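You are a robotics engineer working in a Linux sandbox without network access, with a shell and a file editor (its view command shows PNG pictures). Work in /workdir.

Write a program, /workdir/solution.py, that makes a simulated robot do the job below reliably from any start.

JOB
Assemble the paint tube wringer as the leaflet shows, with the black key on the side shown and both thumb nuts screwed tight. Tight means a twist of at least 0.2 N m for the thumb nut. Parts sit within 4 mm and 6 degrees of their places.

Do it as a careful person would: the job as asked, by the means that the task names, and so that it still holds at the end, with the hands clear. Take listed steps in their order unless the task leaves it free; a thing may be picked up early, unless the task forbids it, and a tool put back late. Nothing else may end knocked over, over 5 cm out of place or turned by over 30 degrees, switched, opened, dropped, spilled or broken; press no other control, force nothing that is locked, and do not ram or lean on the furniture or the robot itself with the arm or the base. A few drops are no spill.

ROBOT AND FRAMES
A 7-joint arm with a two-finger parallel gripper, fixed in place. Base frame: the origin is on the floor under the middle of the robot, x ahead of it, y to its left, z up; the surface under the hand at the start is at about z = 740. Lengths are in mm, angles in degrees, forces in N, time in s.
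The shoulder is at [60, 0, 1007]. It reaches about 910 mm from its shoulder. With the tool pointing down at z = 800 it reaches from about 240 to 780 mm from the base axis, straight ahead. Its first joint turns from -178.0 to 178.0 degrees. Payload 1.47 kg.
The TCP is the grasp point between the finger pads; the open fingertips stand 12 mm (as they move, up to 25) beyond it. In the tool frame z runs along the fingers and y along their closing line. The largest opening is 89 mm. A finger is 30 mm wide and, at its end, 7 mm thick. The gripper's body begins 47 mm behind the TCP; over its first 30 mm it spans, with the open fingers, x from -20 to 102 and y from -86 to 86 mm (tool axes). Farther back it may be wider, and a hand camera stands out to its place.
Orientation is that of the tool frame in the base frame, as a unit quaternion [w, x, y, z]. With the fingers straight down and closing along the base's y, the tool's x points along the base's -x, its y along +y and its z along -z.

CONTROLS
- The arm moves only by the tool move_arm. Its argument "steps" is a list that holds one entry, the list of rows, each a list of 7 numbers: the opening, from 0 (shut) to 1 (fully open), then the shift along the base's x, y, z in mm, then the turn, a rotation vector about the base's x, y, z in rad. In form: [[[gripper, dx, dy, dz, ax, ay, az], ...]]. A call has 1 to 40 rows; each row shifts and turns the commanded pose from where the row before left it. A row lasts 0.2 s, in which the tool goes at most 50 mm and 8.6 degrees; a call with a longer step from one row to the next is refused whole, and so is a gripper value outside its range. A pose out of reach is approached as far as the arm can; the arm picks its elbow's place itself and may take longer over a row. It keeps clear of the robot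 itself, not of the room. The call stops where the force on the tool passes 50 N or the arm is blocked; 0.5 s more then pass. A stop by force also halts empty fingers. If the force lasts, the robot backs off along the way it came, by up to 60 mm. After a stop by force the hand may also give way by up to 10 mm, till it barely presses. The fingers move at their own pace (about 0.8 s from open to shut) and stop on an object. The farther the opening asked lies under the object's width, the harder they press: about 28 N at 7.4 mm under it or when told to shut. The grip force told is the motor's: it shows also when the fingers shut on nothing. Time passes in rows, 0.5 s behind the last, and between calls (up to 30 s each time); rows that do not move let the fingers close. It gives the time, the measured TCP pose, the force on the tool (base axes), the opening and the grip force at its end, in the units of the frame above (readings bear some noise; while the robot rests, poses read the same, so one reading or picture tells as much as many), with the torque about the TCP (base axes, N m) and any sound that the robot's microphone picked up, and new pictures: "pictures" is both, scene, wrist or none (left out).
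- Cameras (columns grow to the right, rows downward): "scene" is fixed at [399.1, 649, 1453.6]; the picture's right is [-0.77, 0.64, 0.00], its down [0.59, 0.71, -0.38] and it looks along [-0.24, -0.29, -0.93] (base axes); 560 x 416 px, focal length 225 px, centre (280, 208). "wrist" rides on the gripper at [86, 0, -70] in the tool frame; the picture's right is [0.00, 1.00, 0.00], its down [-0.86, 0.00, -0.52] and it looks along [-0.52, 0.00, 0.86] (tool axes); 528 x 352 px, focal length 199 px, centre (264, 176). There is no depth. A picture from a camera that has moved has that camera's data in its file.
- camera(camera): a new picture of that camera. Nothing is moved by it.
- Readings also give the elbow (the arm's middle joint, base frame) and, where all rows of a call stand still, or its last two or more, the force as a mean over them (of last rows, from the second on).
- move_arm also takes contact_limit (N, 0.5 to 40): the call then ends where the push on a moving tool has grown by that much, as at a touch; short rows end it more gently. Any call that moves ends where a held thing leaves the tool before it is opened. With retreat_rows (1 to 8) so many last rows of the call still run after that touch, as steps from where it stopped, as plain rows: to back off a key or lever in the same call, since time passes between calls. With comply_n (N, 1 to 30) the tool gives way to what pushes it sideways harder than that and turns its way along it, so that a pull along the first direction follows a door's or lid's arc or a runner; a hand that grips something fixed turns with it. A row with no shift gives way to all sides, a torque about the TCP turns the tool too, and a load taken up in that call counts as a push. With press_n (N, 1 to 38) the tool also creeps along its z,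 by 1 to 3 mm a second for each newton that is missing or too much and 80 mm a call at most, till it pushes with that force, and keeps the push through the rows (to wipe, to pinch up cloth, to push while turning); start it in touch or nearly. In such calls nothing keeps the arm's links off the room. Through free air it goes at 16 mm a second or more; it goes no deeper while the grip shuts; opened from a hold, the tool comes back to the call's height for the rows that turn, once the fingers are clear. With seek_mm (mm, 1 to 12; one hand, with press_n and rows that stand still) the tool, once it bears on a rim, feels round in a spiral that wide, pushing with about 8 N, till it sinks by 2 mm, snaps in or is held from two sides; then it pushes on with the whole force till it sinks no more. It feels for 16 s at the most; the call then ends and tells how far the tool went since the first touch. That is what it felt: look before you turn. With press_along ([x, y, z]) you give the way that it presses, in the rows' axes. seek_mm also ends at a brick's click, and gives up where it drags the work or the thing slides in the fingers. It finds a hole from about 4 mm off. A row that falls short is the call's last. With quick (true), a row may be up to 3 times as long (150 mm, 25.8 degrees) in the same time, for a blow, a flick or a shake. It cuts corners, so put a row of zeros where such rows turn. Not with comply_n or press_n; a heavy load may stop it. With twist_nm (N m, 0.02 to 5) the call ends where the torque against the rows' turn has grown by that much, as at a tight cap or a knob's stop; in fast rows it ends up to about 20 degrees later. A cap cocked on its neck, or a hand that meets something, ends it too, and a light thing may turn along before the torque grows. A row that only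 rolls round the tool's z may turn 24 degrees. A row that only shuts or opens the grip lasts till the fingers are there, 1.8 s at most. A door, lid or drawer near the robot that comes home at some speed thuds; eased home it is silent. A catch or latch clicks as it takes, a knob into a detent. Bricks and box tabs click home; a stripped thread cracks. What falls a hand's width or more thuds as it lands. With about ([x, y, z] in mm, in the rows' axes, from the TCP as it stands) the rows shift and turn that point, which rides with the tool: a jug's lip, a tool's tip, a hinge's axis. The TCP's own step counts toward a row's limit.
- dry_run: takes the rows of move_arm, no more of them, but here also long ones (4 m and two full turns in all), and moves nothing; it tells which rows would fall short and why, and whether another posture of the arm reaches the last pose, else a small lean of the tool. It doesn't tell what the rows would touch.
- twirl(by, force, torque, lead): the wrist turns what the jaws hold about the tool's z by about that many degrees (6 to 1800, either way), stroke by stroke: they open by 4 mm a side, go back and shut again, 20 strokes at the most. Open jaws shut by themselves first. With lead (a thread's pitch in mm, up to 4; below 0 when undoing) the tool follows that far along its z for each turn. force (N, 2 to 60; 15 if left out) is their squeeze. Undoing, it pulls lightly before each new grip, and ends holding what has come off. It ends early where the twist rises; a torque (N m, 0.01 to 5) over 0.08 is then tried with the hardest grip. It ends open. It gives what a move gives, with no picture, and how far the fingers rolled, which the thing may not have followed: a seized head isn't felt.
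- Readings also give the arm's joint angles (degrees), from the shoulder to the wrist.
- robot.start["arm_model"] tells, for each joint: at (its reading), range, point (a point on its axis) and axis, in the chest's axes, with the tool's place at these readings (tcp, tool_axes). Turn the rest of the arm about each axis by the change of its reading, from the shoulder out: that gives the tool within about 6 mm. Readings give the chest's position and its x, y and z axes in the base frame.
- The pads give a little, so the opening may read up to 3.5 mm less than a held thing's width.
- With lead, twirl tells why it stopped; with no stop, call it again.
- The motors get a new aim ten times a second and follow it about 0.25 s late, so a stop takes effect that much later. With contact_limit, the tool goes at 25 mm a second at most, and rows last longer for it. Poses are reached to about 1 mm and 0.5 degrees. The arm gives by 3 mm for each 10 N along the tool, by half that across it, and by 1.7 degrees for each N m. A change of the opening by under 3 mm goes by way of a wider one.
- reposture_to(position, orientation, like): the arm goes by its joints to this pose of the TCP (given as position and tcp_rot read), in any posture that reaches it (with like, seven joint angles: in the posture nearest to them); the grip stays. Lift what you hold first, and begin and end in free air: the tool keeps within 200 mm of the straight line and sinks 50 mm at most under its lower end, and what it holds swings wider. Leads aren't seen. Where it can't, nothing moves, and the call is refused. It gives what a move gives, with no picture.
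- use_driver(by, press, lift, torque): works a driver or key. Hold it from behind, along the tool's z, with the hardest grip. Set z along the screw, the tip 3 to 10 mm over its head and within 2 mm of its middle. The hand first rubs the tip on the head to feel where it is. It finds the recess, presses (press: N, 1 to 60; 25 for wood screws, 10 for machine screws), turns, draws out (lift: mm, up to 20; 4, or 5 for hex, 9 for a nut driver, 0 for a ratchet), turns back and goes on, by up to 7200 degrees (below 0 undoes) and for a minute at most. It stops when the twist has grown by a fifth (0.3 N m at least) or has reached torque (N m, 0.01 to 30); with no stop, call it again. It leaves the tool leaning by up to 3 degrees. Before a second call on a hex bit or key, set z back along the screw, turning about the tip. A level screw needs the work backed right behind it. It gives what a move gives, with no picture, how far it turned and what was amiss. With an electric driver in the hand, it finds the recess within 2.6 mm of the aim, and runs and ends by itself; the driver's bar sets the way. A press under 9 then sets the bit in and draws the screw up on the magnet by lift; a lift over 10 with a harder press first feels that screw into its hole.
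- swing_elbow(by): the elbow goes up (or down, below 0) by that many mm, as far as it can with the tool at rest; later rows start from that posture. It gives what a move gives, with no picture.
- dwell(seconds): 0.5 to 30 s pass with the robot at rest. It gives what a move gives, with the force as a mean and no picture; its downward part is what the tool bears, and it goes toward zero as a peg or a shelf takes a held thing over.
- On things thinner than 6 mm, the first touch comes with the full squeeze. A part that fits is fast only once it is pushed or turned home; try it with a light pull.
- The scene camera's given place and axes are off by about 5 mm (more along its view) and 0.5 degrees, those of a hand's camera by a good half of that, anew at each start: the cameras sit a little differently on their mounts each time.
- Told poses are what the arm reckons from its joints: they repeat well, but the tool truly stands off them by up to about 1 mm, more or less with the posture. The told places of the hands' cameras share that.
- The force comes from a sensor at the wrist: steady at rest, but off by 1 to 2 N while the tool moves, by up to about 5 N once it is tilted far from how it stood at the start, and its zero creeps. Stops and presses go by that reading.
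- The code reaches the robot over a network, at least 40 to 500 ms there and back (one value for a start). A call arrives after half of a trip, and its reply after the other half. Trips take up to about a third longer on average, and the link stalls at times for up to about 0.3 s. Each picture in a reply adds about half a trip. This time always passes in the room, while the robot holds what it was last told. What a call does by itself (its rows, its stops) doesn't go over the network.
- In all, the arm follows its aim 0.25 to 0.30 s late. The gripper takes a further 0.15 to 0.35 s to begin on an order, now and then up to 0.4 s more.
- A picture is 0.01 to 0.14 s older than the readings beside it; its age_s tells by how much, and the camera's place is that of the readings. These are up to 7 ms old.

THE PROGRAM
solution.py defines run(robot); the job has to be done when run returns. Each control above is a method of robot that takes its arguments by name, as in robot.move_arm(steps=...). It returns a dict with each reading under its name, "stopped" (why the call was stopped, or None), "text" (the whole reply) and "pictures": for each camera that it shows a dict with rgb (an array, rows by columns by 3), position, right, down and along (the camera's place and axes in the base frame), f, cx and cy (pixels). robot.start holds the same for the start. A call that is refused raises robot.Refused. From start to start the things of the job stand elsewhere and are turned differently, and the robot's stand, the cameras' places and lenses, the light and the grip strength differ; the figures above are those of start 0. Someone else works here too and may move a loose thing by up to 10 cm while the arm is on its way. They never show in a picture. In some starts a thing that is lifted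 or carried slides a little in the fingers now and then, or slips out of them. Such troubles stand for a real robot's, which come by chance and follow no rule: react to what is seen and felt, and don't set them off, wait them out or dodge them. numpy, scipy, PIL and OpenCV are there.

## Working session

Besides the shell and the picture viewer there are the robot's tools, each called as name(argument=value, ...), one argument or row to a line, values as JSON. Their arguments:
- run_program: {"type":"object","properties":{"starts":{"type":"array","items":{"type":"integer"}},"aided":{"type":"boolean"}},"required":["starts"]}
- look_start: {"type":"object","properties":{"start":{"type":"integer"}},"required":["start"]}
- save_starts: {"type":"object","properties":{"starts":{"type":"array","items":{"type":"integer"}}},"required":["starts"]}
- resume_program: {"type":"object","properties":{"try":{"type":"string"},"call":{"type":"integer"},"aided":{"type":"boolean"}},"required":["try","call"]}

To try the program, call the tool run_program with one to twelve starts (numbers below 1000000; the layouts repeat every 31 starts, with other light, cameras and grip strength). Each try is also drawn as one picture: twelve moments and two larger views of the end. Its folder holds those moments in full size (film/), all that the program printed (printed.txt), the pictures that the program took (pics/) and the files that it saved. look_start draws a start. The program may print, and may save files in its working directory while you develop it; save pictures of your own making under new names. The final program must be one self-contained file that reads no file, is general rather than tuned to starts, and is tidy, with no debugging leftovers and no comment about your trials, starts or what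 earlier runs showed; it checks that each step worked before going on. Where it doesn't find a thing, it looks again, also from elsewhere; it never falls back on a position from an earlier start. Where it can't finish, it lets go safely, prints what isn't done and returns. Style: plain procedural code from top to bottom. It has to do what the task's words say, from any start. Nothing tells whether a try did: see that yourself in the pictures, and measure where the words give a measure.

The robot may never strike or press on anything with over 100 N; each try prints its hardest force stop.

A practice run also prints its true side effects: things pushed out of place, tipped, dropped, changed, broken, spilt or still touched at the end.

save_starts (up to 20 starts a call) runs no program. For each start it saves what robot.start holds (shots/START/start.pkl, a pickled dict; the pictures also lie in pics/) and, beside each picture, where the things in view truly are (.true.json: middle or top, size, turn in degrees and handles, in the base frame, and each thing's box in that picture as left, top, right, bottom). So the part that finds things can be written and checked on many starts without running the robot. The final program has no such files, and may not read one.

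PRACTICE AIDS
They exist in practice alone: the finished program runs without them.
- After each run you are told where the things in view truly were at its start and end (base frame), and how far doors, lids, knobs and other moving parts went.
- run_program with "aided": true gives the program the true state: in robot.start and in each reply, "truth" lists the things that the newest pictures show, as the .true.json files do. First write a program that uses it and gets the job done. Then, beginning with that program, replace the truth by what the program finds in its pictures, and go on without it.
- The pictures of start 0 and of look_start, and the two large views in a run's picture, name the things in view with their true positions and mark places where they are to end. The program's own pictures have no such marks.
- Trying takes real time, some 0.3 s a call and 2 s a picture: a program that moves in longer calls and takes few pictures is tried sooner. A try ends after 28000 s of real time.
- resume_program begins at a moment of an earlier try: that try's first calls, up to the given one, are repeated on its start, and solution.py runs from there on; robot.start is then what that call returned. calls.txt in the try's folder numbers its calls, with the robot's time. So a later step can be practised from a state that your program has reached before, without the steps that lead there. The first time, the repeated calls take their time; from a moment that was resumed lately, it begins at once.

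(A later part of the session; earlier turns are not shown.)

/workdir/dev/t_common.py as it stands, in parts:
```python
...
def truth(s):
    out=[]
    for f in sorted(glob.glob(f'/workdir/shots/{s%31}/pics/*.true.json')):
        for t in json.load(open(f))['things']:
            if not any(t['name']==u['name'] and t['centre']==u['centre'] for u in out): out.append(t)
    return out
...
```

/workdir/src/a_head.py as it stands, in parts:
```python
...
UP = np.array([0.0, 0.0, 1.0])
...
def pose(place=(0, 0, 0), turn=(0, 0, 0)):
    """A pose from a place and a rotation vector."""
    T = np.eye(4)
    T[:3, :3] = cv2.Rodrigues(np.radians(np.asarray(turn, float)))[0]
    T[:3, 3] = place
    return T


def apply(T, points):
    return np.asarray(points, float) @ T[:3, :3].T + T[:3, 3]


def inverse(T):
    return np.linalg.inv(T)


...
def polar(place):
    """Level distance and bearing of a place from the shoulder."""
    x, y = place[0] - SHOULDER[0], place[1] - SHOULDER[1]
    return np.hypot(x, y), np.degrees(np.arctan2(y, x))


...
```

```bash
cd /workdir && cat src/e_find.py
```

```text
# ---------------------------------------------------------------- finding things

def kind_of(name, shape, colour, size, area, sure, rests, **more):
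    """area: the range of its coloured patch; sure: the score that makes a sighting good;
    rests: its poses on the table, each with the turn that leaves its looks alike."""
    return SimpleNamespace(name=name, shape=shape, colour=colour, size=size, area=area, sure=sure, rests=rests, **more)


def turns(axis, step):
    return [pose(turn=np.eye(3)[axis] * angle) for angle in np.arange(0, 360, step)]


# A part has: alike, the turns that map it onto itself; pinches, each a pose whose y is a closing line,
# with the width there; bites, how far the fingertips go past that line and aside of it, the best first.
FLIPS = [A @ B for A in turns(0, 180) for B in turns(2, 180)]
FRAME_KIND = kind_of("frame", FRAME, "red", 160, (5000, 70000), 0.5, [(pose(), 360)])
CRADLE_KIND = kind_of("cradle", CRADLE, "wood", 130, (2000, 30000), 0.25, [(pose(), 180)])
RIMMED_KIND = kind_of("rimmed roller", RIMMED_ROLLER, "metal", 100, (1200, 9000), 0.35,
                      [(pose(UP * 27), 180), (pose(UP * 15.5), 180)],
                      alike=[A @ B for A in turns(0, 7.5) for B in turns(2, 180)],
                      pinches=[(T, 26) for T in turns(0, 7.5)], bites=[(8, 0), (6, 0), (8, 8), (6, 8)])
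KEY_KIND = kind_of("key roller", KEY_ROLLER, "metal", 100, (1200, 9000), 0.3,
                   [(pose(UP * 27), 180), (pose(UP * 14), 180)],
                   alike=turns(0, 180), pinches=[(T, 26) for T in turns(0, 7.5)], bites=[(8, 0), (6, 0), (8, 8), (6, 8)])
BLOCK_KIND = kind_of("bearing block", BLOCK, "brass", 35, (200, 2600), 0.42,
                     [(pose(UP * 16.5), 180), (pose(UP * 11, (90, 0, 0)), 180), (pose(UP * 10.25, (0, 90, 0)), 180)],
                     alike=FLIPS, pinches=[(T, 22 - n % 2) for n, T in enumerate(turns(2, 90))],
                     bites=[(2, 0), (-2, 0), (2, 8), (-6, 0), (-2, 8), (-6, 8)])
PLATE_KIND = kind_of("bridge plate", PLATE, "red", 124, (2500, 12000), 0.45, [(pose(), 180)],
                     alike=turns(2, 180), pinches=[(pose(UP * 15) @ T, 14) for T in turns(2, 180)],
                     bites=[(6, 0), (3, 0), (6, 8), (0, 0), (3, 8)])
NUT_KIND = kind_of("thumb nut", NUT, "brass", 30, (200, 2000), 0.42,
                   [(pose(UP * 7), 1), (pose(UP * 12.5, (90, 0, 0)), 360), (pose(UP * 7, (180, 0, 0)), 1)],
                   alike=turns(2, 15), pinches=[(pose(UP * 2) @ T, 25.5) for T in turns(2, 15)],
                   bites=[(6, 0), (4, 0), (2, 0), (4, 8), (2, 4), (2, 8), (1.5, 11.5)])
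LOOSE_KINDS = [CRADLE_KIND, KEY_KIND, BLOCK_KIND, PLATE_KIND, NUT_KIND]
LEAFLET = [box(both(210), (0, 300), (-4, 0))]
LEAFLET_REST = pose(UP * 5, (60, 0, 0))
ON_TABLE = (5, 5, 0.5, 0.2, 0.2, 6)


def thing_at(kind, T, score=1.0):
    return SimpleNamespace(kind=kind, shape=kind.shape, pose=T, score=score)


def view_from(job, T):
    if job.grip < 1:
        rise(job)
        job.grip = 1.0
    travel(job, T)
    return look(job)


def find_frame(job):
    """Sweep the camera along the table till the frame has been seen well and passed. Returns the views."""
    views, best = [], None
    for radius, facing in ((490, -90), (570, 90), (400, -50)):
        for bearing in (100, 72, 44, 16, -12, -40)[::-int(np.sign(facing))]:
            view = view_from(job, tool_pose(from_polar(radius, bearing, TABLE + 240), bearing + facing))
            views.append(view)
            blind, in_view = unseen(view, []), False
            for place in patches(view, "red", blind, *FRAME_KIND.area):
                score, T = search(view, FRAME_KIND, *FRAME_KIND.rests[0], place, blind)
                if score > 0.6:
                    T, share = fit([view], FRAME, T, (10, 10, 5, 0, 0, 5))
                    in_view |= share > 0.55
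                    if share > 0.55 and (best is None or score * share > best.score):
                        best = thing_at(FRAME_KIND, at_height(T, TABLE), score * share)
            if best is not None and not in_view:
                break
        if best is not None:
            job.frame = best
            return views
    raise RuntimeError("the frame was not found")


def survey_pose(place, heading, z):
    """A pose over a place, drawn in and turned as far as the arm needs."""
    radius, bearing = polar(place)
    spin = np.clip((bearing - heading) % 360 - 180, -155, 155)
    return tool_pose(from_polar(np.clip(radius, 330, 650), bearing, z), bearing - spin - 180)


def calibrate(job, earlier):
    """See the frame from all round, to learn its place and how the camera truly sits. Returns the views."""
    middle, views = apply(job.frame.pose, (0, -15, 0)), []
    headings = yaw_of(job.frame.pose) + np.array([0, 60, 120, 180, 240, 300])
    poses = [survey_pose(middle + 35 * (-1) ** n * direction(heading), heading, TRAVEL_Z)
             for n, heading in enumerate(headings)]
    for T in sorted(poses, key=wrist_spin):
        views.append(view_from(job, T))
    T, _ = fit(views, FRAME, job.frame.pose, (10, 10, 0, 0, 0, 4), (10, 8, 6, 4, 3), mount_play=(5, 5, 5, 0.5, 0.5, 0.5))
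    T, share = fit(views, FRAME, T, (3, 3, 0, 0, 0, 1), (2, 1.5, 1.5), mount_play=(2, 2, 2, 0.3, 0.3, 0.3))
    if share < 0.6:
        raise RuntimeError("the frame could not be measured")
    job.frame.pose, job.mount = T, inverse(views[0].told) @ views[0].camera
    tools = np.array([inverse(view.told) @ view.tool for view in views])
    job.tool_from_camera = pose(tools[:, :3, 3].mean(axis=0), Rotation.from_matrix(tools[:, :3, :3]).mean().as_rotvec(degrees=True))
    for view in earlier:
        view.camera = view.told @ job.mount
    return views


def find_leaflet(job, views):
    """The leaflet stands behind the frame; it is known by its red drawings and the white between them."""
    columns = (-152, -50, 51, 153)
    drawings = [(x + dx, y + dy, 0) for x in columns for y in (56, 182) for dx in (-24, 0, 24) for dy in (-20, 0, 20)]
    details = [(x + dx, y + dy, 0) for x, y in ((-152, 35), (-50, 35), (51, 51), (-50, 172), (51, 172), (153, 172))
               for dx, dy in ((-34, 0), (14, -16), (35, 0), (19, 14))]
    details += [(x, y, 0) for x in (112, 187) for y in (40, 52, 89)] + [(-148, 88, 0), (-46, 75, 0), (51, 97, 0)]
    white = [(x + dx, y, 0) for x in columns for dx in (-25, 25) for y in (2, 118, 245)]
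    white += [(x, y, 0) for x in (-250, -225, -203, -101, 0, 98, 203, 225, 250) for y in (75, 95, 200, 220)]
    maps = []
    for view in views:
        known = ~unseen(view, [job.frame])
        redness = cv2.GaussianBlur((view.maps["red"] & known).astype(np.float32), (0, 0), 3)
        maps.append(np.dstack([redness * known, known]).astype(np.float32))
    T = job.frame.pose @ pose((0, 230, 0))
    for red, wide, deep, turn, step, turn_step in ((drawings, 280, 154, 48, 14, 6), (details, 33, 33, 12, 3, 2)):
        marks = apply(LEAFLET_REST, red + white)
        grid = np.mgrid[-wide:wide + 1:step, -deep:deep + 1:step, 0:1].reshape(3, -1).T
        places, best = apply(T, grid), (-1, None)
        for yaw in yaw_of(T) + np.arange(-turn, turn + 1, turn_step):
            points = places[:, None] + apply(pose(turn=UP * yaw), marks)
            sums = sum(cv2.remap(m, project(view, points).astype(np.float32), None, cv2.INTER_NEAREST)
                       for view, m in zip(views, maps))
            redness = sums[..., 0] / (sums[..., 1] + 0.1)
            scores = redness[:, :len(red)].mean(axis=1) - redness[:, len(red):].mean(axis=1)
            if scores.max() > best[0]:
                best = scores.max(), pose(places[scores.argmax()], UP * yaw)
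        score, T = best
    T, _ = fit(views, LEAFLET, T @ LEAFLET_REST, (6, 6, 0, 0, 0, 3), (6, 4, 3, 2), [job.frame])
    return SimpleNamespace(shape=LEAFLET, pose=T, score=score)


def witnesses(views, shape, T, screens):
    """The nearest few views that show most of a thing."""
    points = apply(T, np.vstack([corners(solid) for solid in shape]))
    seeing = [view for view in views if in_sight(view, points, screens).mean() > 0.7]
    return sorted(seeing, key=lambda view: apart(view.camera, T))[:4]


def key_seen(views, T):
    """From 0 to 1, how well a key shows where a key roller at T would have it: by its outline and its blackness."""
    edges = [match_edges(view, KEY_ROLLER[2:], T, 3, ())[2:] for view in views]
    outlined = sum(np.sum((np.abs(offsets) < 1.5) * weights) for offsets, weights in edges)
    pixels = [view.maps["black"][(paint(view, [KEY], T) > 0) & ~view.blind] for view in views]
    return np.sqrt(outlined / (sum(len(offsets) for offsets, _ in edges) + 3) * max(p.sum() / (p.size + 10) for p in pixels))


def examine(views, kind, T, screens):
    """Fit a thing that seems to lie at T to all the views, and score it from 0 to 1."""
    views = witnesses(views, kind.shape, T, screens)
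    if not views:
        return thing_at(kind, T, 0.0)
    slid = [overlap(view, kind.shape, T, kind.colour, view.blind, 5) for view in views]
    weights = [score ** 4 / apart(view.camera, T) ** 2 + 1e-12 for view, (score, _) in zip(views, slid)]
    T = shifted(T, np.average([moved[:3, 3] for _, moved in slid], axis=0, weights=weights) - T[:3, 3])
    starts = [T] + [T @ pose((x, 0, 0)) for x in (-4, 4) if kind.colour == "metal"]
    T, share = max((fit(views, kind.shape, T, ON_TABLE, screens=screens) for T in starts), key=lambda entry: entry[1])
    cover = np.mean([overlap(view, kind.shape, T, kind.colour, view.blind)[0] for view in views])
    return thing_at(kind, T, share * cover)


def examine_roller(views, T, screens):
    """Which of the two rollers lies at T, and which way round."""
    T = examine(views, KEY_KIND, T, screens).pose
    near = sorted(views, key=lambda view: apart(view.camera, T))[:4]
    (_, _), (key, T) = sorted(((key_seen(near, P), P) for P in (T, T @ pose(turn=UP * 180))), key=lambda entry: entry[0])
    keyed, rimmed = examine(views, KEY_KIND, T, screens), examine(views, RIMMED_KIND, T, screens)
    return keyed if keyed.score + 0.6 * (key - 0.35) > rimmed.score else rimmed


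def sightings(views, screens, middle, radius):
    """The loose things that the views show within radius of middle, the surest first."""
    found = []
    for view in views:
        view.blind = unseen(view, screens)
    for kind in LOOSE_KINDS:
        spots = [(place, view) for view in views for place in patches(view, kind.colour, view.blind, *kind.area)
                 if np.linalg.norm(place[:2] - middle[:2]) < radius]
        tried = []
        for place, view in sorted(spots, key=lambda spot: np.linalg.norm(spot[0] - spot[1].camera[:3, 3])):
            settled = any(thing.score > 0.65 and thing.kind.colour == kind.colour
                          and np.linalg.norm(thing.pose[:3, 3] - place) < 0.6 * kind.size for thing in found)
            if settled or sum(np.linalg.norm(place - other) < 0.4 * kind.size for other in tried) >= 2:
                continue
            for rest, symmetry in kind.rests:
                score, T = search(view, kind, rest, symmetry, place, view.blind)
                if score > 0.35:
                    found.append(examine_roller(views, T, screens) if kind is KEY_KIND else examine(views, kind, T, screens))
            tried.append(place)
    things = []
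    for thing in sorted(found, key=lambda thing: -thing.score):
        doubled = any(other.kind.colour == thing.kind.colour and apart(other.pose, thing.pose) < 0.4 * thing.kind.size + 5
                      for other in things)
        if thing.score > 0.7 * thing.kind.sure and not doubled:
            things.append(thing)
    return things


def fixed_things(job):
    return [job.frame, job.leaflet] + job.fitted


def take_stock(job, views, middle, radius):
    """Bring the list of loose things up to date within radius of middle."""
    seen = sightings(views, fixed_things(job), middle, radius)
    kept = [thing for thing in job.loose
            if not (np.linalg.norm(thing.pose[:2, 3] - middle[:2]) < radius - 30
                    and witnesses(views, thing.shape, thing.pose, fixed_things(job)))
            and not any(other.kind.colour == thing.kind.colour and apart(other.pose, thing.pose) < 25 for other in seen)]
    job.loose = seen + kept
    print("   stock", *["%s %.2f (%.0f %.0f %.0f t%.0f);" % (t.kind.name[:3], t.score, *apply(inverse(job.frame.pose), t.pose[:3, 3]), 180 - lean_of(t.pose)) for t in seen])  # DEV
    return seen


def inspect(job, place):
    """Look at a place on the table from two sides. Returns the views and the loose things seen there."""
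    radius, bearing = polar(place)
    headings = bearing + (np.array([-65, 65]) if radius > 640 else np.array([-110, 110]))
    poses = [survey_pose(place + 15 * direction(heading), heading, TRAVEL_Z) for heading in headings]
    poses.sort(key=lambda T: abs(wrist_spin(T) - job.reply["joint angles"][6]))
    views = [view_from(job, T) for T in poses]
    return views, take_stock(job, views, place, 170)


def locate(job, kind):
    """A loose thing of this kind, freshly seen from near by, and those views. Looks all round if need be."""
    lookouts = [apply(job.frame.pose, (x, y, 0)) for x, y in
                ((-200, 0), (-100, -150), (100, -150), (250, -50), (150, 100), (-50, 110), (-380, -50), (400, 0))]
    visited = []
    while True:
        hints = [thing for thing in job.loose
                 if thing.kind is kind or (thing.kind is CRADLE_KIND and kind.colour == "metal")]
        hints.sort(key=lambda thing: -thing.score)
        places = [place for place in [thing.pose[:3, 3] for thing in hints] + lookouts
                  if all(np.linalg.norm((place - other)[:2]) > 40 for other in visited)]
        if not places:
            raise RuntimeError(f"no {kind.name} was found")
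        visited.append(places[0])
        views, seen = inspect(job, places[0])
        for thing in seen:
            if thing.kind is kind and thing.score > kind.sure and np.linalg.norm((thing.pose[:3, 3] - places[0])[:2]) < 110:
                return thing, views


def key_side_in(view, leaflet):
    """1 if the leaflet's view from above has the black key on the right, -1 if on the left, 0 if unclear."""
    xs, ys = np.meshgrid(np.arange(90.0, 215), np.arange(110.0, 15, -1))
    pixels = project(view, apply(leaflet.pose, np.dstack([xs, ys, 0 * xs]))).astype(np.float32)
    red = cv2.remap(view.maps["red"].astype(np.float32), pixels, None, cv2.INTER_LINEAR)
    light = cv2.remap(view.rgb[..., 0], pixels, None, cv2.INTER_LINEAR)
    drawing = np.pad(np.ones((61, 85), np.float32), 4)
    _, match, _, (left, top) = cv2.minMaxLoc(cv2.matchTemplate(red, drawing, cv2.TM_CCOEFF_NORMED))
    ends = [light[top + 18:top + 32, left + x - 3:left + x + 4].mean() for x in (6, 86)]
    dbg("key side", match, left, top, ends)  # DEV
    return int(np.sign(ends[0] - ends[1])) if match > 0.25 and min(ends) < 0.7 * max(ends) else 0


def read_key_side(job):
    """Read the key's side off the leaflet, from places where the fingers do not hide its last drawing."""
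    panel = apply(job.leaflet.pose, [(x, y, 0) for x in range(95, 210, 8) for y in range(25, 106, 8)])
    foot, behind = apply(job.leaflet.pose, (150, 0, 0)), yaw_of(job.leaflet.pose) + 90
    choices = []
    for aside, back, shift in np.ndindex(9, 3, 5):
        heading = behind + 20 * (aside - 4)
        place = foot - (70 + 40 * back) * direction(behind) + 30 * (shift - 2) * direction(behind + 90)
        T = survey_pose(place, heading, TRAVEL_Z)
        trial = SimpleNamespace(**vars(job.view))
        trial.tool, trial.camera = T, T @ inverse(job.view.tool) @ job.view.camera
        hidden = 1 - in_sight(trial, panel, [job.frame]).mean()
        choices.append((apart(trial.camera, job.leaflet.pose @ pose((150, 65, 0))) + 2000 * hidden, T))
    for _, T in sorted(choices, key=lambda choice: choice[0])[:24:6]:
        side = key_side_in(view_from(job, T), job.leaflet)
        if side:
            return side
    raise RuntimeError("the key's side could not be read from the leaflet")
```

```bash
cd /workdir && cat src/f_plan.py
```

```text
# ---------------------------------------------------------------- choosing grasps

STAND_OFF = 55


def hand_points(opening):
    """Points all over the hand, in the tool's axes; its bulky parts are taken a little larger."""
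    points = []
    for number, solid in enumerate(hand_shape(opening)):
        grow, step = (0, 3.5) if number < 4 else (3, 8)
        lo, hi = solid.lo - grow, solid.hi + grow
        unit = np.stack(np.meshgrid(*[np.linspace(0, 1, int(size / step) + 2) for size in hi - lo]), -1).reshape(-1, 3)
        points.append(lo + unit[((unit == 0) | (unit == 1)).any(axis=1)] * (hi - lo))
    return np.vstack(points)


def gap(points, things, enough=10.0):
    """The least distance from the points to the things, but no more than enough."""
    least = enough
    for thing in things:
        solids = [solid for solid in thing.shape if not solid.hole]
        local = apply(inverse(thing.pose), points)
        lo, hi = np.min([solid.lo for solid in solids], axis=0), np.max([solid.hi for solid in solids], axis=0)
        local = local[((local > lo - enough) & (local < hi + enough)).all(axis=1)]
        for solid in solids if len(local) else []:
            off, half = np.abs(local - (solid.lo + solid.hi) / 2), (solid.hi - solid.lo) / 2
            out = off - half
            if solid.axis is not None:
                a, b = (solid.axis + 1) % 3, (solid.axis + 2) % 3
                out[:, a], out[:, b] = np.hypot(off[:, a], off[:, b]) - half[a], 0
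            least = min(least, np.linalg.norm(np.maximum(out, 0), axis=1).min())
    return least


def grasps_of(thing):
    """The grasps that the arm can reach, each as the tool's pose in the thing's axes, the cheapest first."""
    grasps = []
    for pinch, width in thing.kind.pinches:
        for pitch in np.arange(0, 360, 7.5):
            axes = pinch @ pose(turn=(0, pitch, 0))
            lean, slant = lean_of(thing.pose @ axes), abs((pitch + 90) % 180 - 90)
            if lean > 62 or (thing.kind.size > 50 and slant > 30):
                continue
            for rank, (depth, shift) in enumerate(thing.kind.bites):
                for aside in {-shift, shift}:
                    G = axes @ pose((aside, 0, depth - tip_reach(width)))
                    if in_reach(thing.pose @ G):
                        cost = lean / 10 + slant / 10 + rank
                        grasps.append(SimpleNamespace(pose=G, width=width, cost=cost))
    return sorted(grasps, key=lambda grasp: grasp.cost)


def choose_grasp(job, thing, goals, drop=0, most_lean=45):
    """The best way to take a thing and set it down at one of the goals, letting go at most drop above it.

    Returns the grasp with its goal, the height of letting go and the openings; None if there is no way.
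    """
    others = fixed_things(job) + [other for other in job.loose if other is not thing]
    goals = np.array([goal @ turn for goal in goals for turn in thing.kind.alike])
    hands, best = {}, None

    def room(T, opening, things):
        if opening not in hands:
            hands[opening] = hand_points(opening)
        points = apply(T, hands[opening])
        return min(gap(points, things), points[:, 2].min() - TABLE)

    for grasp in grasps_of(thing):
        if best is not None and grasp.cost >= best.cost:
            break
        tools = goals @ grasp.pose
        leans = lean_of(tools)
        usable = [n for n in np.argsort(leans) if leans[n] <= most_lean and in_reach(shifted(tools[n], UP * 30))]
        if not usable:
            continue
        T = thing.pose @ grasp.pose
        if room(T, grasp.width, []) < 0.8 or room(T, grasp.width + 14, [thing]) < 1.2:
            continue
        way = [T, backed(T, 20), backed(T, STAND_OFF), shifted(backed(T, STAND_OFF), UP * 40)]
        spare, opening = max((min(room(P, opening, others) for P in way) - (opening < grasp.width + 14), opening)
                             for opening in (grasp.width + 14, grasp.width + 7))
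        if spare < 1:
            continue
        for n in usable[:12]:
            heights = (height for height in range(drop + 1)
                       if room(shifted(tools[n], UP * height), grasp.width + 7, others) >= 1.5)
            height = next(heights, None)
            if height is not None:
                cost = grasp.cost + leans[n] / 10 + height / 6 + max(2.5 - spare, 0) + 3 * (opening < grasp.width + 14)
                cost += abs(wrist_spin(tools[n]) - wrist_spin(T)) / 360 + (abs(wrist_spin(tools[n])) > 150)
                if best is None or cost < best.cost:
                    best = SimpleNamespace(pose=grasp.pose, width=grasp.width, opening=opening,
                                           goal=goals[n], drop=height, cost=cost)
    return best


def free_spots(job, thing):
    """A few places on the table near the frame with room for the hand, the roomiest first."""
    others = fixed_things(job) + [other for other in job.loose if other is not thing]
    spots = [apply(job.frame.pose, (x, y, 0)) for x in range(-200, 221, 20) for y in range(-160, 121, 20)]
    spots = [spot for spot in spots if 380 < polar(spot)[0] < 660]
    spots.sort(key=lambda spot: 0.05 * np.linalg.norm(spot - thing.pose[:3, 3]) - gap(np.array([spot + UP * 15]), others, 110))
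    chosen = []
    for spot in spots:
        if len(chosen) < 3 and all(np.linalg.norm(spot - other) > 80 for other in chosen):
            chosen.append(spot)
    return chosen


def choose_regrasp(job, thing):
    """A way to lay a thing on a free spot, as nearly upright as the hand can manage in one go."""
    spots = [spot for spot in free_spots(job, thing) if np.linalg.norm((spot - thing.pose[:3, 3])[:2]) > 30]
    for rest, symmetry in thing.kind.rests:
        for spot in spots:
            goals = [pose(spot, UP * yaw) @ rest for yaw in range(0, symmetry, 30)]
            grasp = choose_grasp(job, thing, goals, 7, 62)
            if grasp is not None:
                return grasp
    raise RuntimeError(f"the {thing.kind.name} lies where the hand cannot take it")
```

```bash
cd /workdir && cat src/g_work.py
```

```text
# ---------------------------------------------------------------- picking and placing

def others_than(job, thing):
    return fixed_things(job) + [other for other in job.loose if other is not thing and other.kind is not CRADLE_KIND]


def holding(job):
    """Whether the fingers still hold their thing. If not, it is noted as lying where it left them."""
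    held = job.held
    if held is not None and not -5 < job.reply["opening"] - held.width < 3:
        dbg("LOST", job.reply["opening"], job.reply["stopped"], in_frame(job, job.tool), job.reply["time_s"])  # DEV
        job.loose.append(thing_at(held.kind, at_height(job.tool @ held.pose, TABLE + 15)))
        let_go(job, held.width + 7)
    return job.held is not None


def let_go(job, opening):
    set_opening(job, opening)
    job.held = None
    move(job, drawn_in(backed(job.aim, 45)), 15)


def fit_in_hand(job, view, seen):
    """The pose, in the tool's axes, in which the view shows the held thing, and the share of edges that agree."""
    T, share = fit([view], job.held.shape, job.tool @ seen, (4, 0.5, 4, 0.5, 6, 0.5), (6, 4, 3, 2, 1.5, 1.5), axes=job.tool)
    return inverse(job.tool) @ T, share


def check_hold(job, view):
    """Follow up a slide of the held thing in the fingers."""
    held = job.held
    seen, share = fit_in_hand(job, view, held.seen)
    dbg("in hand", job.reply["opening"], share, delta(held.seen, seen), true_hold(job))  # DEV
    if apart(seen, held.seen) > 2.2 or np.linalg.norm(turn_between(held.seen, seen)) > 3.5:
        held.pose, held.seen = seen @ inverse(held.seen) @ held.pose, seen
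        dbg("SLID", true_hold(job))  # DEV


def pick(job, thing, views, grasp):
    """Take a thing after a last look at it. Returns whether it is in the fingers and lifted."""
    kind, screens = thing.kind, others_than(job, thing)
    job.grip = grasp.opening / FULL_OPENING
    stop = travel(job, backed(thing.pose @ grasp.pose, STAND_OFF))
    view = look(job)
    view.blind = unseen(view, screens)
    seen = examine([view], kind, thing.pose, screens)
    dbg("pre", stop, seen.score, delta(thing.pose, seen.pose))  # DEV
    if stop or seen.score < 0.8 * kind.sure or apart(seen.pose, thing.pose) > 5:
        return False
    thing.pose, share = fit(views + [view] * 2, kind.shape, seen.pose, (3, 3, 1, 0.3, 0.3, 3), (2, 1.5, 1.5), screens)
    dbg("multi", share, delta(seen.pose, thing.pose), thing.pose[:3, 3], yaw_of(thing.pose), true_near(job, kind, thing.pose))  # DEV
    T = thing.pose @ grasp.pose
    stop = settle(job, backed(T, 45)) or move(job, T, 5, contact_limit=4)
    if stop and apart(job.tool, T) > 2.5:
        dbg("down", stop, delta(T, job.tool), job.reply["ft_force"])  # DEV
        move(job, backed(job.aim, 40))
        return False
    set_opening(job, 0)
    view = look(job)
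    placed, share = fit([view], kind.shape, thing.pose, (2, 2, 0.1, 0.3, 0.3, 3), (4, 3, 2, 1.5, 1.5), screens)
    in_hand = inverse(job.tool) @ placed
    job.held = SimpleNamespace(kind=kind, shape=kind.shape, width=grasp.width, pose=in_hand)
    job.loose.remove(thing)
    dbg("shut", job.reply["opening"], job.reply["finger_force"], share, delta(inverse(grasp.pose), in_hand), true_hold(job))  # DEV
    if not holding(job):
        return False
    job.held.seen, _ = fit_in_hand(job, view, in_hand)
    lifted = shifted(job.aim, UP * 12)
    follow(job, line(job.aim, lifted, 6) + line(lifted, backed(lifted, 35), 15))
    if holding(job):
        check_hold(job, look(job))
    return holding(job)


def frame_seen(job, view, screens):
    """The frame's pose as this view has it, which takes out the arm's error in this posture."""
    T, share = fit([view], FRAME, job.frame.pose, (1.5, 1.5, 1, 0.1, 0.1, 0.3), (3, 2, 1.5, 1.5), job.fitted + screens)
    dbg("frame", share, delta(job.frame.pose, T))  # DEV
    return T if share > 0.5 else job.frame.pose


def insert(job, grasp, clear, entry):
    """Lower the held thing into its seat: from clear above it, feeling its way from entry above it."""
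    held, seat = job.held, inverse(job.frame.pose) @ grasp.goal
    travel(job, shifted(grasp.goal @ inverse(held.pose), UP * clear))
    for off in [(0, 0, 0)] + [reach * direction(angle) for reach in (1.2, 2.4) for angle in range(0, 360, 60)]:
        if not holding(job):
            return False
        view = look(job)
        check_hold(job, view)
        T = frame_seen(job, view, [thing_at(held.kind, job.tool @ held.pose)]) @ seat @ inverse(held.pose)
        settle(job, shifted(T, off + UP * (entry + 3)))
        stop = move(job, at_height(job.aim, T[2, 3] + (grasp.drop or -2)), 5, contact_limit=10)
        dbg("lowered", np.array(off)[:2], stop, (job.tool[:3, 3] - T[:3, 3]) @ job.frame.pose[:3, :3], job.reply["ft_force"])  # DEV
        if holding(job) and job.tool[2, 3] - T[2, 3] < grasp.drop + 3:
            let_go(job, grasp.width + 7)
            return True
        move(job, at_height(job.aim, max(T[2, 3] + entry + 5, job.aim[2, 3])))
    return False


def set_down(job, goal):
    """Put the held thing down on the table at goal."""
    held = job.held
    travel(job, shifted(goal @ inverse(held.pose), UP * 15))
    if holding(job):
        check_hold(job, look(job))
        stop = move(job, shifted(goal @ inverse(held.pose), -UP * 4), 4, contact_limit=3)
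        dbg("set down", stop, delta(goal, job.tool @ held.pose))  # DEV
        let_go(job, held.width + 10)
        job.loose.append(thing_at(held.kind, goal))


def put_back(job):
    """Put whatever is held back where it was taken."""
    if holding(job):
        set_down(job, job.taken_from)


def sits(job, kind, seat, within=3.0):
    """Whether two views show a part in its seat."""
    place = seat[:3, 3]
    poses = [survey_pose(place, polar(place)[1] + aside, TRAVEL_Z) for aside in (-130, 130)]
    poses.sort(key=lambda T: abs(wrist_spin(T) - job.reply["joint angles"][6]))
    views = [view_from(job, T) for T in poses]
    T, share = fit(views, kind.shape, seat, (3, 3, 3, 1, 3, 3), screens=[job.frame] + job.fitted)
    dbg("sits", share, delta(seat, T), true_near(job, kind, seat))  # DEV
    return share > 0.45 and apart(T, seat) < within and np.linalg.norm(turn_between(seat, T)) < 5


def assemble(job, kind, seat, clear, entry, drop=0):
    """Fetch a part of this kind and put it into its seat, given in the frame's axes."""
    seat = job.frame.pose @ seat
    for _ in range(8):
        dbg("==", kind.name, job.reply["time_s"], job.reply["joint angles"])  # DEV
        thing, views = locate(job, kind)
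        grasp = choose_grasp(job, thing, [seat], drop)
        direct = grasp is not None
        grasp = grasp or choose_regrasp(job, thing)
        dbg("grasp", direct, grasp.cost, lean_of(thing.pose @ grasp.pose), lean_of(grasp.goal @ grasp.pose), grasp.drop)  # DEV
        if not pick(job, thing, views, grasp):
            continue
        job.taken_from = thing.pose
        if not direct:
            set_down(job, grasp.goal)
        elif insert(job, grasp, clear, entry) and sits(job, kind, seat):
            job.fitted.append(thing_at(kind, seat))
            return
        put_back(job)
    raise RuntimeError(f"the {kind.name} could not be put in")


# ---------------------------------------------------------------- the nuts

NUT_SET_ON, NUT_SEATED = 119.5, 113.0
NUT_CLEAR, NUT_SQUEEZE = 31.5, 17.0


def run_down(job):
    """Spin the nut between the fingers down its stud, stroke by stroke. Returns whether it came to bear."""
    for _ in range(12):
        job.grip = NUT_CLEAR / FULL_OPENING
        roll(job, -150 - job.reply["joint angles"][6])
        job.grip = NUT_SQUEEZE / FULL_OPENING
        stop = roll(job, 300, twist_nm=0.08)
        dbg("stroke", stop, job.reply["joint angles"][6], job.reply["opening"], job.reply["ft_force"], in_frame(job, job.tool))  # DEV
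        if stop or job.reply["opening"] < 22:
            break
    set_opening(job, NUT_CLEAR)
    return bool(stop)


def tighten(job, T):
    """Twist the nut from the pose T. Returns whether it stood up to more than the twist asked for.

    The pads slip at little more than that, so after a slip a lower twist is tried as the proof.
    """
    for torque in (0.3, 0.26, 0.23, 0.23):
        roll(job, wrist_spin(T) - wrist_spin(job.aim))
        settle(job, T)
        take_reply(job, job.robot.twirl(by=50, torque=torque))
        job.grip = job.reply["opening"] / FULL_OPENING
        dbg("twirl", torque, job.reply["stopped"], job.reply["fingers rolled"], job.reply["joint angles"][6])  # DEV
        if "twist" in (job.reply["stopped"] or ""):
            return True
    return False


def screw_on(job, stud):
    """Put a nut on a stud and screw it tight. The fingers work across the plate, clear of its rib."""
    assemble(job, NUT_KIND, pose((*stud, NUT_SET_ON)), 18, 9)
    job.fitted.pop()
    seat = pose((*stud, NUT_SEATED))
    grips = [tool_pose((*stud, NUT_SEATED + 2 + tip_reach(26)), heading) for heading in (10, 190)]
    grip = min(grips, key=lambda G: abs(wrist_spin(job.frame.pose @ G) + 60))
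    for _ in range(3):
        job.grip = (NUT_CLEAR + 3) / FULL_OPENING
        travel(job, backed(job.frame.pose @ grip, 25))
        T = frame_seen(job, look(job), []) @ grip
        stop = settle(job, backed(T, 16)) or move(job, T, 4, contact_limit=4)
        tight = not stop and run_down(job) and tighten(job, T)
        let_go(job, NUT_CLEAR + 3)
        if tight and sits(job, NUT_KIND, job.frame.pose @ seat, 2.0):
            job.fitted.append(thing_at(NUT_KIND, job.frame.pose @ seat))
            return
    raise RuntimeError("a thumb nut could not be screwed tight")


# ---------------------------------------------------------------- the job

def run(robot):
    job = SimpleNamespace(robot=robot, grip=1.0, mount=np.eye(4), bias=np.eye(4), tool_from_camera=None,
                          loose=[], fitted=[], held=None)
    take_reply(job, robot.start)
    try:
        views = find_frame(job)
        views += calibrate(job, views)
        job.leaflet = find_leaflet(job, views)
        take_stock(job, views, job.frame.pose[:3, 3], 420)
        side = read_key_side(job)
        save(job, "s0")  # DEV
        assemble(job, RIMMED_KIND, pose(UP * 34), 105, 82, 22)
        save(job, "s1")  # DEV
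        assemble(job, KEY_KIND, pose(UP * 60, UP * (90 - 90 * side)), 79, 54, 10)
        save(job, "s2")  # DEV
        for x in (50, -50):
            assemble(job, BLOCK_KIND, pose((x, 0, 81.5)), 45, 35, 6)
            save(job, "s3" if x > 0 else "s4")  # DEV
        assemble(job, PLATE_KIND, pose(UP * POST_TOP), 33, 21)
        save(job, "s5")  # DEV
        for stud in STUDS:
            screw_on(job, stud)
            save(job, "s6" if stud[0] > 0 else "s7")  # DEV
        print("The wringer is assembled and both thumb nuts are tight.")
    except (RuntimeError, robot.Refused) as trouble:
        order = ["rimmed roller", "key roller", "first bearing block", "second bearing block", "bridge plate",
                 "first thumb nut", "second thumb nut"]
        print(f"Stopped: {trouble}. Not done: {', '.join(order[len(job.fitted):])}.")
        put_back(job)
    rise(job)
    finish(job)  # DEV
```

```bash
cd /workdir && cat dev/devlib.py dev/t_common.py dev/sum.sh dev/build.sh dev/t16.py; ls runs; nproc
```

```text
import pickle, time as _time
_T0=_time.time()
KINDS={k.name:k for k in (CRADLE_KIND,RIMMED_KIND,KEY_KIND,BLOCK_KIND,PLATE_KIND,NUT_KIND)}
def dbg(*a):
    np.set_printoptions(suppress=True, linewidth=200)
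    print("  ", *[np.round(x, 2) if isinstance(x, (float, np.ndarray)) else x[:60] if isinstance(x, str) else x for x in a])
def delta(A, B):
    return np.r_[B[:3, 3] - A[:3, 3], turn_between(A, B)]
def in_frame(job,T):
    return apply(inverse(job.frame.pose),T[:3,3])
def _true(job,kind,T):
    c=[t for t in job.reply.get('truth') or [] if t['name']==kind.name]
    if not c: return None
    p=apply(T,(0,0,12)) if kind is PLATE_KIND else T[:3,3]
    t=min(c,key=lambda t:np.linalg.norm(np.array(t['centre'])-p))
    return t,np.array(t['centre'])-p
def true_near(job,kind,T):
    r=_true(job,kind,T)
    return '' if r is None else 'TRUE %s %s'%(np.round(r[1],1),{k:v for k,v in r[0].items() if k in('yaw','tilt')})
def true_hold(job):
    r=_true(job,job.held.kind,job.tool@job.held.pose)
    return '' if r is None else 'TRUE %s %s'%(np.round(r[1]@job.tool[:3,:3],1),{k:v for k,v in r[0].items() if k in('tilt',)})
LOG=[]
def note(job):
    import sys
    f=sys._getframe(2); tag=f.f_code.co_name
    if tag=='view_from':
        f=f.f_back
        while f.f_code.co_name.startswith('<'): f=f.f_back
        tag=f.f_code.co_name
    v=job.view; h=job.held
    LOG.append(dict(tag=tag,told=v.told,camera=v.camera,tool=v.tool,opening=job.reply['opening'],truth=job.reply.get('truth'),fitted=[(t.kind.name,t.pose) for t in job.fitted],t=job.reply['time_s'],
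        held=None if h is None else (h.kind.name,h.pose,getattr(h,'seen',None)),joints=job.reply['joint angles']))
def finish(job):
    save(job,'end') if hasattr(job,'leaflet') else 0
    pickle.dump(LOG,open('log.pkl','wb'))
    print(' '*2600+'\nEND fitted',len(job.fitted),'t',job.reply['time_s'],'real',round(_time.time()-_T0),'cpu',round(_time.process_time()))
def save(job,name):
    d=dict(frame=job.frame.pose,mount=job.mount,leaflet=job.leaflet.pose,loose=[(t.kind.name,t.pose,t.score) for t in job.loose],fitted=[(t.kind.name,t.pose) for t in job.fitted],
      tfc=job.tool_from_camera,bias=job.bias,grip=job.grip,held=None if job.held is None else (job.held.kind.name,job.held.width,job.held.pose,job.held.seen),t=job.reply['time_s'])
    pickle.dump(d,open(name+'.pkl','wb')); print('saved',name,job.reply['time_s'])
def load(robot,path):
    d=pickle.loads(path) if isinstance(path,bytes) else pickle.load(open(path,'rb'))
    job=SimpleNamespace(robot=robot,grip=d['grip'],mount=d['mount'],bias=d['bias'],tool_from_camera=d['tfc'],frame=thing_at(FRAME_KIND,d['frame']),leaflet=SimpleNamespace(shape=LEAFLET,pose=d['leaflet']),
      loose=[thing_at(KINDS[n],T,s) for n,T,s in d['loose']],fitted=[thing_at(KINDS[n],T) for n,T in d['fitted']],held=None)
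    if d['held']:
        n,w,P,S=d['held']; job.held=SimpleNamespace(kind=KINDS[n],shape=KINDS[n].shape,width=w,pose=P,seen=S)
    take_reply(job,robot.start); return job
import sys, json, glob, pickle, time
from PIL import Image
for f in sorted(glob.glob('/workdir/src/*.py')): exec(compile(open(f).read(),f,'exec'))
np.set_printoptions(precision=2,suppress=True,linewidth=150)
MOUNT=np.eye(4); MOUNT[:3,:3]=np.array([[0,1,0],[-.8541,0,-.52],[-.52,0,.8541]]).T; MOUNT[:3,3]=[86.3,0,-69.6]
def loadv(path,opening=89,mount=np.eye(4)):
    c=json.load(open(path.replace('.png','.json'))); c['rgb']=np.array(Image.open(path).convert('RGB'))
    v=make_view(c,np.eye(4),opening); v.tool=v.told@inverse(MOUNT); v.camera=v.told@mount; v.path=path; return v
def overlay(v,items,sc=1,crop=None,screens=()):
    im=cv2.resize(v.rgb.astype(np.uint8),None,fx=sc,fy=sc,interpolation=cv2.INTER_CUBIC); al=[]
    for shape,T,*col in items:
        uv=project(v,match_edges(v,shape,T,2,screens)[0]); al.append(uv)
        for u in uv: cv2.circle(im,tuple(((u+.5)*sc).astype(int)),1 if sc>2 else 0,col[0] if col else (0,255,0),-1)
    if crop and len(np.vstack(al)):
        al=np.vstack(al); a=np.maximum((al.min(0)-crop)*sc,0).astype(int); b=((al.max(0)+crop)*sc).astype(int); im=im[a[1]:b[1],a[0]:b[0]]
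    return im
def classes(v):
    o=np.full(v.rgb.shape,110,np.uint8)
    for k,c in (('black',(0,0,0)),('metal',(0,255,255)),('wood',(120,70,20)),('red',(255,0,0)),('brass',(255,255,0))): o[v.maps[k]]=c
    o[unseen(v,[])]//=2; o[unseen(v,[]),2]=160
    return o
def tile(ims,path='/workdir/dev/a.png',W=1600):
    rows=[];cur=[];w=0
    for i in ims:
        if w+i.shape[1]>W and cur: rows.append(cur);cur=[];w=0
        cur.append(i);w+=i.shape[1]
    rows.append(cur);W=max(sum(i.shape[1] for i in r) for r in rows)
    o=np.zeros((sum(max(i.shape[0] for i in r) for r in rows),W,3),np.uint8);y=0
    for r in rows:
        x=0
        for i in r: o[y:y+i.shape[0],x:x+i.shape[1]]=i;x+=i.shape[1]
        y+=max(i.shape[0] for i in r)
    Image.fromarray(o).save(path)
def sp(T): return f"{T[:3,3]} yaw {yaw_of(T):.1f} tilt {np.degrees(np.arccos(min(1,T[2,2]))):.1f}"
def truth(s):
    out=[]
    for f in sorted(glob.glob(f'/workdir/shots/{s%31}/pics/*.true.json')):
        for t in json.load(open(f))['things']:
            if not any(t['name']==u['name'] and t['centre']==u['centre'] for u in out): out.append(t)
    return out
def survey(d):
    F,M,L=pickle.load(open(d+'/out.pkl','rb'))[:3]
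    return F,M,L,[loadv(p,89,M) for p in sorted(glob.glob(d+'/pics/*_wrist.png'))[1:]]
def resurvey(d,n=None):
    """redo frame+mount+leaflet from a run's pictures"""
    calls=sorted(glob.glob(d+'/pics/*_wrist.png'))[1:]
    V=[loadv(p,89) for p in calls[:20]]
    k=[i for i,v in enumerate(V) if abs(v.tool[2,3]-TRAVEL_Z)<8][0]
    best=None
    for view in V[:k]:
        blind=unseen(view,[])
        for place in patches(view,"red",blind,*FRAME_KIND.area):
            score,T=search(view,FRAME_KIND,*FRAME_KIND.rests[0],place,blind)
            if score>.6:
                T,share=fit([view],FRAME,T,(10,10,5,0,0,5))
                if share>.55 and (best is None or score*share>best.score): best=thing_at(FRAME_KIND,at_height(T,TABLE),score*share)
    views=V[k:k+6]
    T,_=fit(views,FRAME,best.pose,(10,10,0,0,0,4),(10,8,6,4,3),mount_play=(5,5,5,.5,.5,.5))
    T,share=fit(views,FRAME,T,(3,3,0,0,0,1),(2,1.5,1.5),mount_play=(2,2,2,.3,.3,.3))
    best.pose=T; M=inverse(views[0].told)@views[0].camera
    for v in V: v.camera=v.told@M
    job=SimpleNamespace(frame=best,mount=M,fitted=[],loose=[])
    return job,V[:k+6],V[k+6:]
def dbg(*a): print("  ", *[np.round(x, 2) if isinstance(x, (float, np.ndarray)) else x for x in a])
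def delta(A, B): return np.r_[B[:3, 3] - A[:3, 3], turn_between(A, B)]
KINDS={k.name:k for k in (CRADLE_KIND,RIMMED_KIND,KEY_KIND,BLOCK_KIND,PLATE_KIND,NUT_KIND)}
def runlog(d):
    d='/workdir/runs/'+d
    L=pickle.load(open(d+'/log.pkl','rb')); P=sorted(glob.glob(d+'/pics/*_wrist.png'),key=lambda p:int(p.split('/')[-1].split('_')[0]))[-len(L):]
    for e,p in zip(L,P): e['path']=p
    return L
def logview(e):
    v=loadv(e['path'],e['opening']); v.camera=e['camera']; v.tool=e['tool']; return v
def logjob(d,name='end'):
    S=pickle.load(open(f'/workdir/runs/{d}/{name}.pkl','rb'))
    return SimpleNamespace(frame=thing_at(FRAME_KIND,S['frame']),leaflet=SimpleNamespace(shape=LEAFLET,pose=S['leaflet']),loose=[thing_at(KINDS[n],T,s) for n,T,s in S['loose']],fitted=[thing_at(KINDS[n],T) for n,T in S['fitted']],mount=S['mount'],held=None)
def in_frame(job,T): return apply(inverse(job.frame.pose),T[:3,3])
#!/bin/sh
for d in $(ls -d /workdir/runs/$1_start* | sort -t t -k 4 -n); do echo "## $(basename $d)"; grep -h "${2:-LOST\|SLID\|Stopped\|down \|Error\|END}" $d/printed.txt | cut -c1-${3:-130} | sed 's/stopped in row [0-9]*: the held thing left the tool; the com[a-z]*/left/; s/stopped in row [0-9]*: the force on the tool changed by as much *a*/touch/'; done
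#!/bin/sh
cd /workdir; cat src/*.py dev/devlib.py $1 > solution.py; python3 -m py_compile solution.py
exec(open('/workdir/dev/t_common.py').read())
exec(open('/workdir/dev/devlib.py').read())
d='/workdir/runs/018_start2'; S=pickle.load(open(d+'/s6.pkl','rb'))
job=SimpleNamespace(frame=thing_at(FRAME_KIND,S['frame']),leaflet=SimpleNamespace(shape=LEAFLET,pose=S['leaflet']),loose=[thing_at(KINDS[n],T,s) for n,T,s in S['loose'] if n!='thumb nut'],fitted=[thing_at(KINDS[n],T) for n,T in S['fitted']])
V=[loadv(f'{d}/pics/{n}_wrist.png',89,S['mount']) for n in (347,349)]
t0=time.time(); seen=take_stock(job,V,np.array([442,431,740.]),170); print(time.time()-t0)
for rest,_ in NUT_KIND.rests[::2]: print(examine(V,NUT_KIND,pose((442,431,740))@rest,fixed_things(job)).score)
thing=seen[0]
seat=job.frame.pose@pose((-50,17,119.5))
for k in range(5):
    t0=time.time(); g=choose_grasp(job,thing,[seat]); direct=g is not None
    g=g or choose_regrasp(job,thing)
    dbg(direct,g.cost,lean_of(thing.pose@g.pose),lean_of(g.goal@g.pose),g.drop,g.pose[:3,3],in_frame(job,g.goal),180-lean_of(g.goal),time.time()-t0)
    if direct: break
    thing.pose=g.goal
002_start1
004_start0
005_start0
006_start0
007_start0
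008_start1
008_start13
008_start28
008_start6
009_start0
009_start1
009_start14
009_start15
009_start19
009_start22
009_start25
009_start28
009_start29
009_start30
009_start6
009_start8
010_start0
011_start0
012_start0
013_start0
014_start0
015_start0
016_start0
017_start0
018_start1
018_start2
018_start3
018_start4
018_start5
018_start6
019_start2
020_start1
020_start10
020_start11
020_start12
020_start13
020_start14
020_start15
020_start3
020_start5
020_start7
020_start8
020_start9
021_start0
2
```

```bash
cd /workdir && ls runs/020_start1 runs/020_start1/film | head -50; cat runs/020_start1/printed.txt | cut -c1-220 | head -70
```

```text
runs/020_start1:
calls.txt
end.pkl
film
film.png
log.pkl
pics
printed.txt
s0.pkl
s1.pkl
solution.py

runs/020_start1/film:
00_0s.png
01_13s.png
02_19s.png
03_32s.png
04_39s.png
05_69s.png
06_77s.png
07_109s.png
08_118s.png
09_133s.png
10_143s.png
11_158s.png
   stock bri 0.85 (223 77 -0 t0); bea 0.84 (44 -138 16 t0); thu 0.83 (104 -131 7 t0); thu 0.81 (101 -45 7 t0); bea 0.77 (-11 77 16 t0); rim 0.64 (-181 51 27 t0); key 0.55 (-184 127 26 t0); cra 0.37 (-182 89 0 t0);
   key side 0.42 12 12 [np.float32(97.21043), np.float32(10.619788)]
saved s0 64.6
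   == rimmed roller 64.6 [74.4, 45.0, -39.8, 68.7, 27.8, 75.5, 88.6]
   stock rim 0.73 (-180 51 27 t0); key 0.53 (-183 127 27 t0); cra 0.38 (-182 89 0 t0);
   grasp True 4.19 15.0 0.0 16
   pre None 0.73 [ 0.89 -0.71 -0.1   0.04  0.04  0.14]
   multi 0.82 [-0.37  0.11  0.4   0.19  0.21  0.05] [242.45 744.62 767.12] -42.12 TRUE [-0.4  0.4 -0.1] {'yaw': -42.0, 'tilt': 0}
   shut 25.6 26.2 0.75 [-0.77  0.02  0.62 -0.26 -0.13 -0.12] TRUE [1.  0.  0.2] {'tilt': 0}
   in hand 25.6 0.85 [-0.03 -0.   -0.05 -0.   -0.01 -0.06] TRUE [ 1.  -0.2  0.4] {'tilt': 0}
   in hand 25.6 0.83 [-0.1   0.06  0.05 -0.   -0.08 -0.02] TRUE [ 1.3 -0.1  0.5] {'tilt': 15}
   frame 0.83 [ 0.16 -0.26  0.01  0.01  0.04 -0.03]
   lowered [0 0] None [ 0.41 -0.2  15.87] [-0.2, 0.1, -1.3]
   sits 0.83 [ 0.19  0.4   0.83 -0.01 -0.06  0.06] TRUE [0.1 0.  1. ] {'yaw': -45.0, 'tilt': 22}
saved s1 144.6
   == key roller 144.6 [82.8, 39.7, -27.1, 72.5, 17.6, 71.7, 41.1]
   stock cra 0.50 (-182 88 0 t0); key 0.45 (-189 140 14 t0);
Stopped: the key roller lies where the hand cannot take it. Not done: key roller, first bearing block, second bearing block, bridge plate, first thumb nut, second thumb nut.
saved end 157.9
                                                                                                                                                                                                                            
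END fitted 1 t 157.9 real 300 cpu 44
```

```bash
cd /workdir && for r in 018 019 020; do for d in runs/${r}_start*; do echo "## $d"; grep -h -B3 -A3 "LOST" $d/printed.txt | grep "LOST\|==\|stock" | cut -c1-170 | sed 's/stopped in row \([0-9]*\): the held thing left the tool; the com[a-z]*/left row \1/'; done; done 2>&1 | head -90
```

```text
## runs/018_start1
## runs/018_start2
   LOST 0.0 None [-163.5   -89.68   91.96] 191.8
   == key roller 194.9 [63.6, 12.5, 16.2, 117.7, -4.5, 50.1, 123.4]
   stock key 0.79 (-162 -89 27); cra 0.40 (-161 -126 0);
   LOST 0.0 left row 9 [130.16  -5.97 181.08] 422.2
   == bridge plate 425.1 [24.4, 6.2, 20.1, 110.1, -2.6, 64.1, -13.2]
   stock bri 0.82 (171 -16 0); thu 0.76 (171 -155 7); thu 0.70 (125 88 7);
   LOST 0.0 left row 12 [-39.35  23.45 180.96] 719.0
   == thumb nut 722.4 [70.5, 15.6, -10.0, 97.8, 2.6, 66.5, 106.3]
   stock thu 0.60 (83 70 7);
   stock thu 0.72 (83 70 7);
## runs/018_start3
## runs/018_start4
   LOST 0.0 None [155.73  -1.86  75.17] 599.0
   == thumb nut 602.2 [73.0, 19.6, -40.7, 115.9, 17.0, 50.3, 127.9]
   stock thu 0.67 (107 5 7);
## runs/018_start5
## runs/018_start6
## runs/019_start2
## runs/020_start1
## runs/020_start10
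   LOST 0.0 left row 8 [-91.39 -23.2  181.27] 179.8
   == key roller 183.0 [70.7, 34.1, -1.6, 69.8, 1.0, 75.7, -48.5]
   stock bea 0.66 (-40 -126 16 t0); key 0.50 (-169 -59 27 t0); cra 0.45 (-191 -90 0 t0);
## runs/020_start11
   LOST 0.0 left row 15 [ 54.06  24.7  180.53] 400.0
   == bridge plate 403.0 [40.6, 44.5, 14.9, 55.0, -5.7, 78.2, -52.1]
   stock thu 0.89 (29 104 7 t0); thu 0.83 (129 -56 7 t0); bri 0.51 (104 28 0 t0);
## runs/020_start12
## runs/020_start13
## runs/020_start14
## runs/020_start15
   LOST 0.0 left row 12 [-19.54  66.69 179.8 ] 358.3
   == bearing block 360.8 [69.8, 36.1, -19.4, 68.7, 11.8, 77.0, 54.5]
   stock bri 0.93 (107 88 -0 t0); bea 0.76 (-1 109 16 t0); cra 0.71 (-211 65 0 t0);
   LOST 0.0 left row 9 [-16.59  82.79 180.65] 392.9
   == bearing block 395.6 [69.4, 40.5, -21.8, 62.1, 14.4, 79.7, 64.6]
   stock bri 0.87 (107 88 -0 t0); bea 0.78 (-1 110 16 t0);
## runs/020_start3
## runs/020_start5
## runs/020_start7
   LOST 0.0 None [ 15.63 122.95  86.71] 231.3
   == bearing block 234.3 [74.5, 59.8, -38.8, 49.6, 33.7, 79.2, 78.8]
   stock bea 0.81 (9 73 10 t90);
   LOST 0.0 None [  40.91 -159.77   86.84] 431.5
   == bearing block 434.7 [70.1, -2.5, -7.5, 136.6, -0.3, 45.7, -27.2]
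   stock thu 0.87 (-114 -99 7 t0); bea 0.71 (44 -167 16 t0);
## runs/020_start8
   LOST 0.0 left row 8 [118.94  57.04 180.2 ] 331.0
   == bridge plate 333.8 [45.1, 42.9, -0.8, 55.6, 0.5, 81.8, -24.1]
   stock bri 0.85 (157 71 -0 t0); thu 0.79 (-22 152 7 t0);
   LOST 0.0 None [-21.61 145.51  29.88] 418.9
   == thumb nut 422.0 [57.9, 57.8, -2.7, 59.4, -0.9, 48.2, 12.1]
   stock thu 0.77 (-97 155 7 t0);
   LOST 0.0 left row 10 [ -9.83 -80.36 178.14] 651.1
   == thumb nut 654.1 [59.0, 13.6, -0.7, 100.2, 0.6, 66.3, -62.1]
   stock thu 0.66 (7 -226 13 t90); cra 0.33 (-203 -59 0 t0);
   stock thu 0.67 (7 -225 13 t90);
## runs/020_start9
```

```bash
cd /workdir && cat > dev/t18.py <<'E'
exec(open('/workdir/dev/t_common.py').read())
for s in range(31):
    T=truth(s); f=[t for t in T if 'frame' in t['name']]; l=[t for t in T if 'leaf' in t['name']]
    if s==0: print([t['name'] for t in T]); print(f,l)
    if not f: print(s,'no frame'); continue
    c=np.array(f[0]['centre']); F=pose(c*[1,1,0],UP*f[0]['yaw'])
    print(s,'frame r%.0f b%.0f'%polar(c),'rel yaw %.0f'%((f[0]['yaw']+90-polar(c)[1]+180)%360-180),' '.join('%s(%.0f,%.0f)r%.0f'%(t['name'][:3],*apply(inverse(F),t.get('centre',t.get('top')))[:2],polar(t.get('centre',t.get('top')))[0]) for t in T if t['name'][:3] in('thu','bea','bri','key','rim') and polar(t.get('centre',t.get('top')))[0]>700))
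E
python3 dev/t18.py 2>&1 | cut -c1-400
```

```text
['rimmed roller', 'key roller', 'bearing block', 'bearing block', 'bridge plate', 'thumb nut', 'thumb nut', 'roller cradle', 'leaflet']
[] [{'name': 'leaflet', 'centre': [667.0, 516.0, 873.0], 'size': [420.0, 193.0, 265.0], 'yaw': -48.0, 'tilt': 0, 'foot_top_z': [740.0, 1005.0], 'box': [0, 279, 258, 404]}]
0 no frame
1 no frame
2 no frame
3 no frame
4 no frame
5 no frame
6 no frame
7 no frame
8 no frame
9 no frame
10 no frame
11 no frame
12 no frame
13 no frame
14 no frame
15 no frame
16 no frame
17 no frame
18 no frame
19 no frame
20 no frame
21 no frame
22 no frame
23 no frame
24 no frame
25 no frame
26 no frame
27 no frame
28 no frame
29 no frame
30 no frame
```

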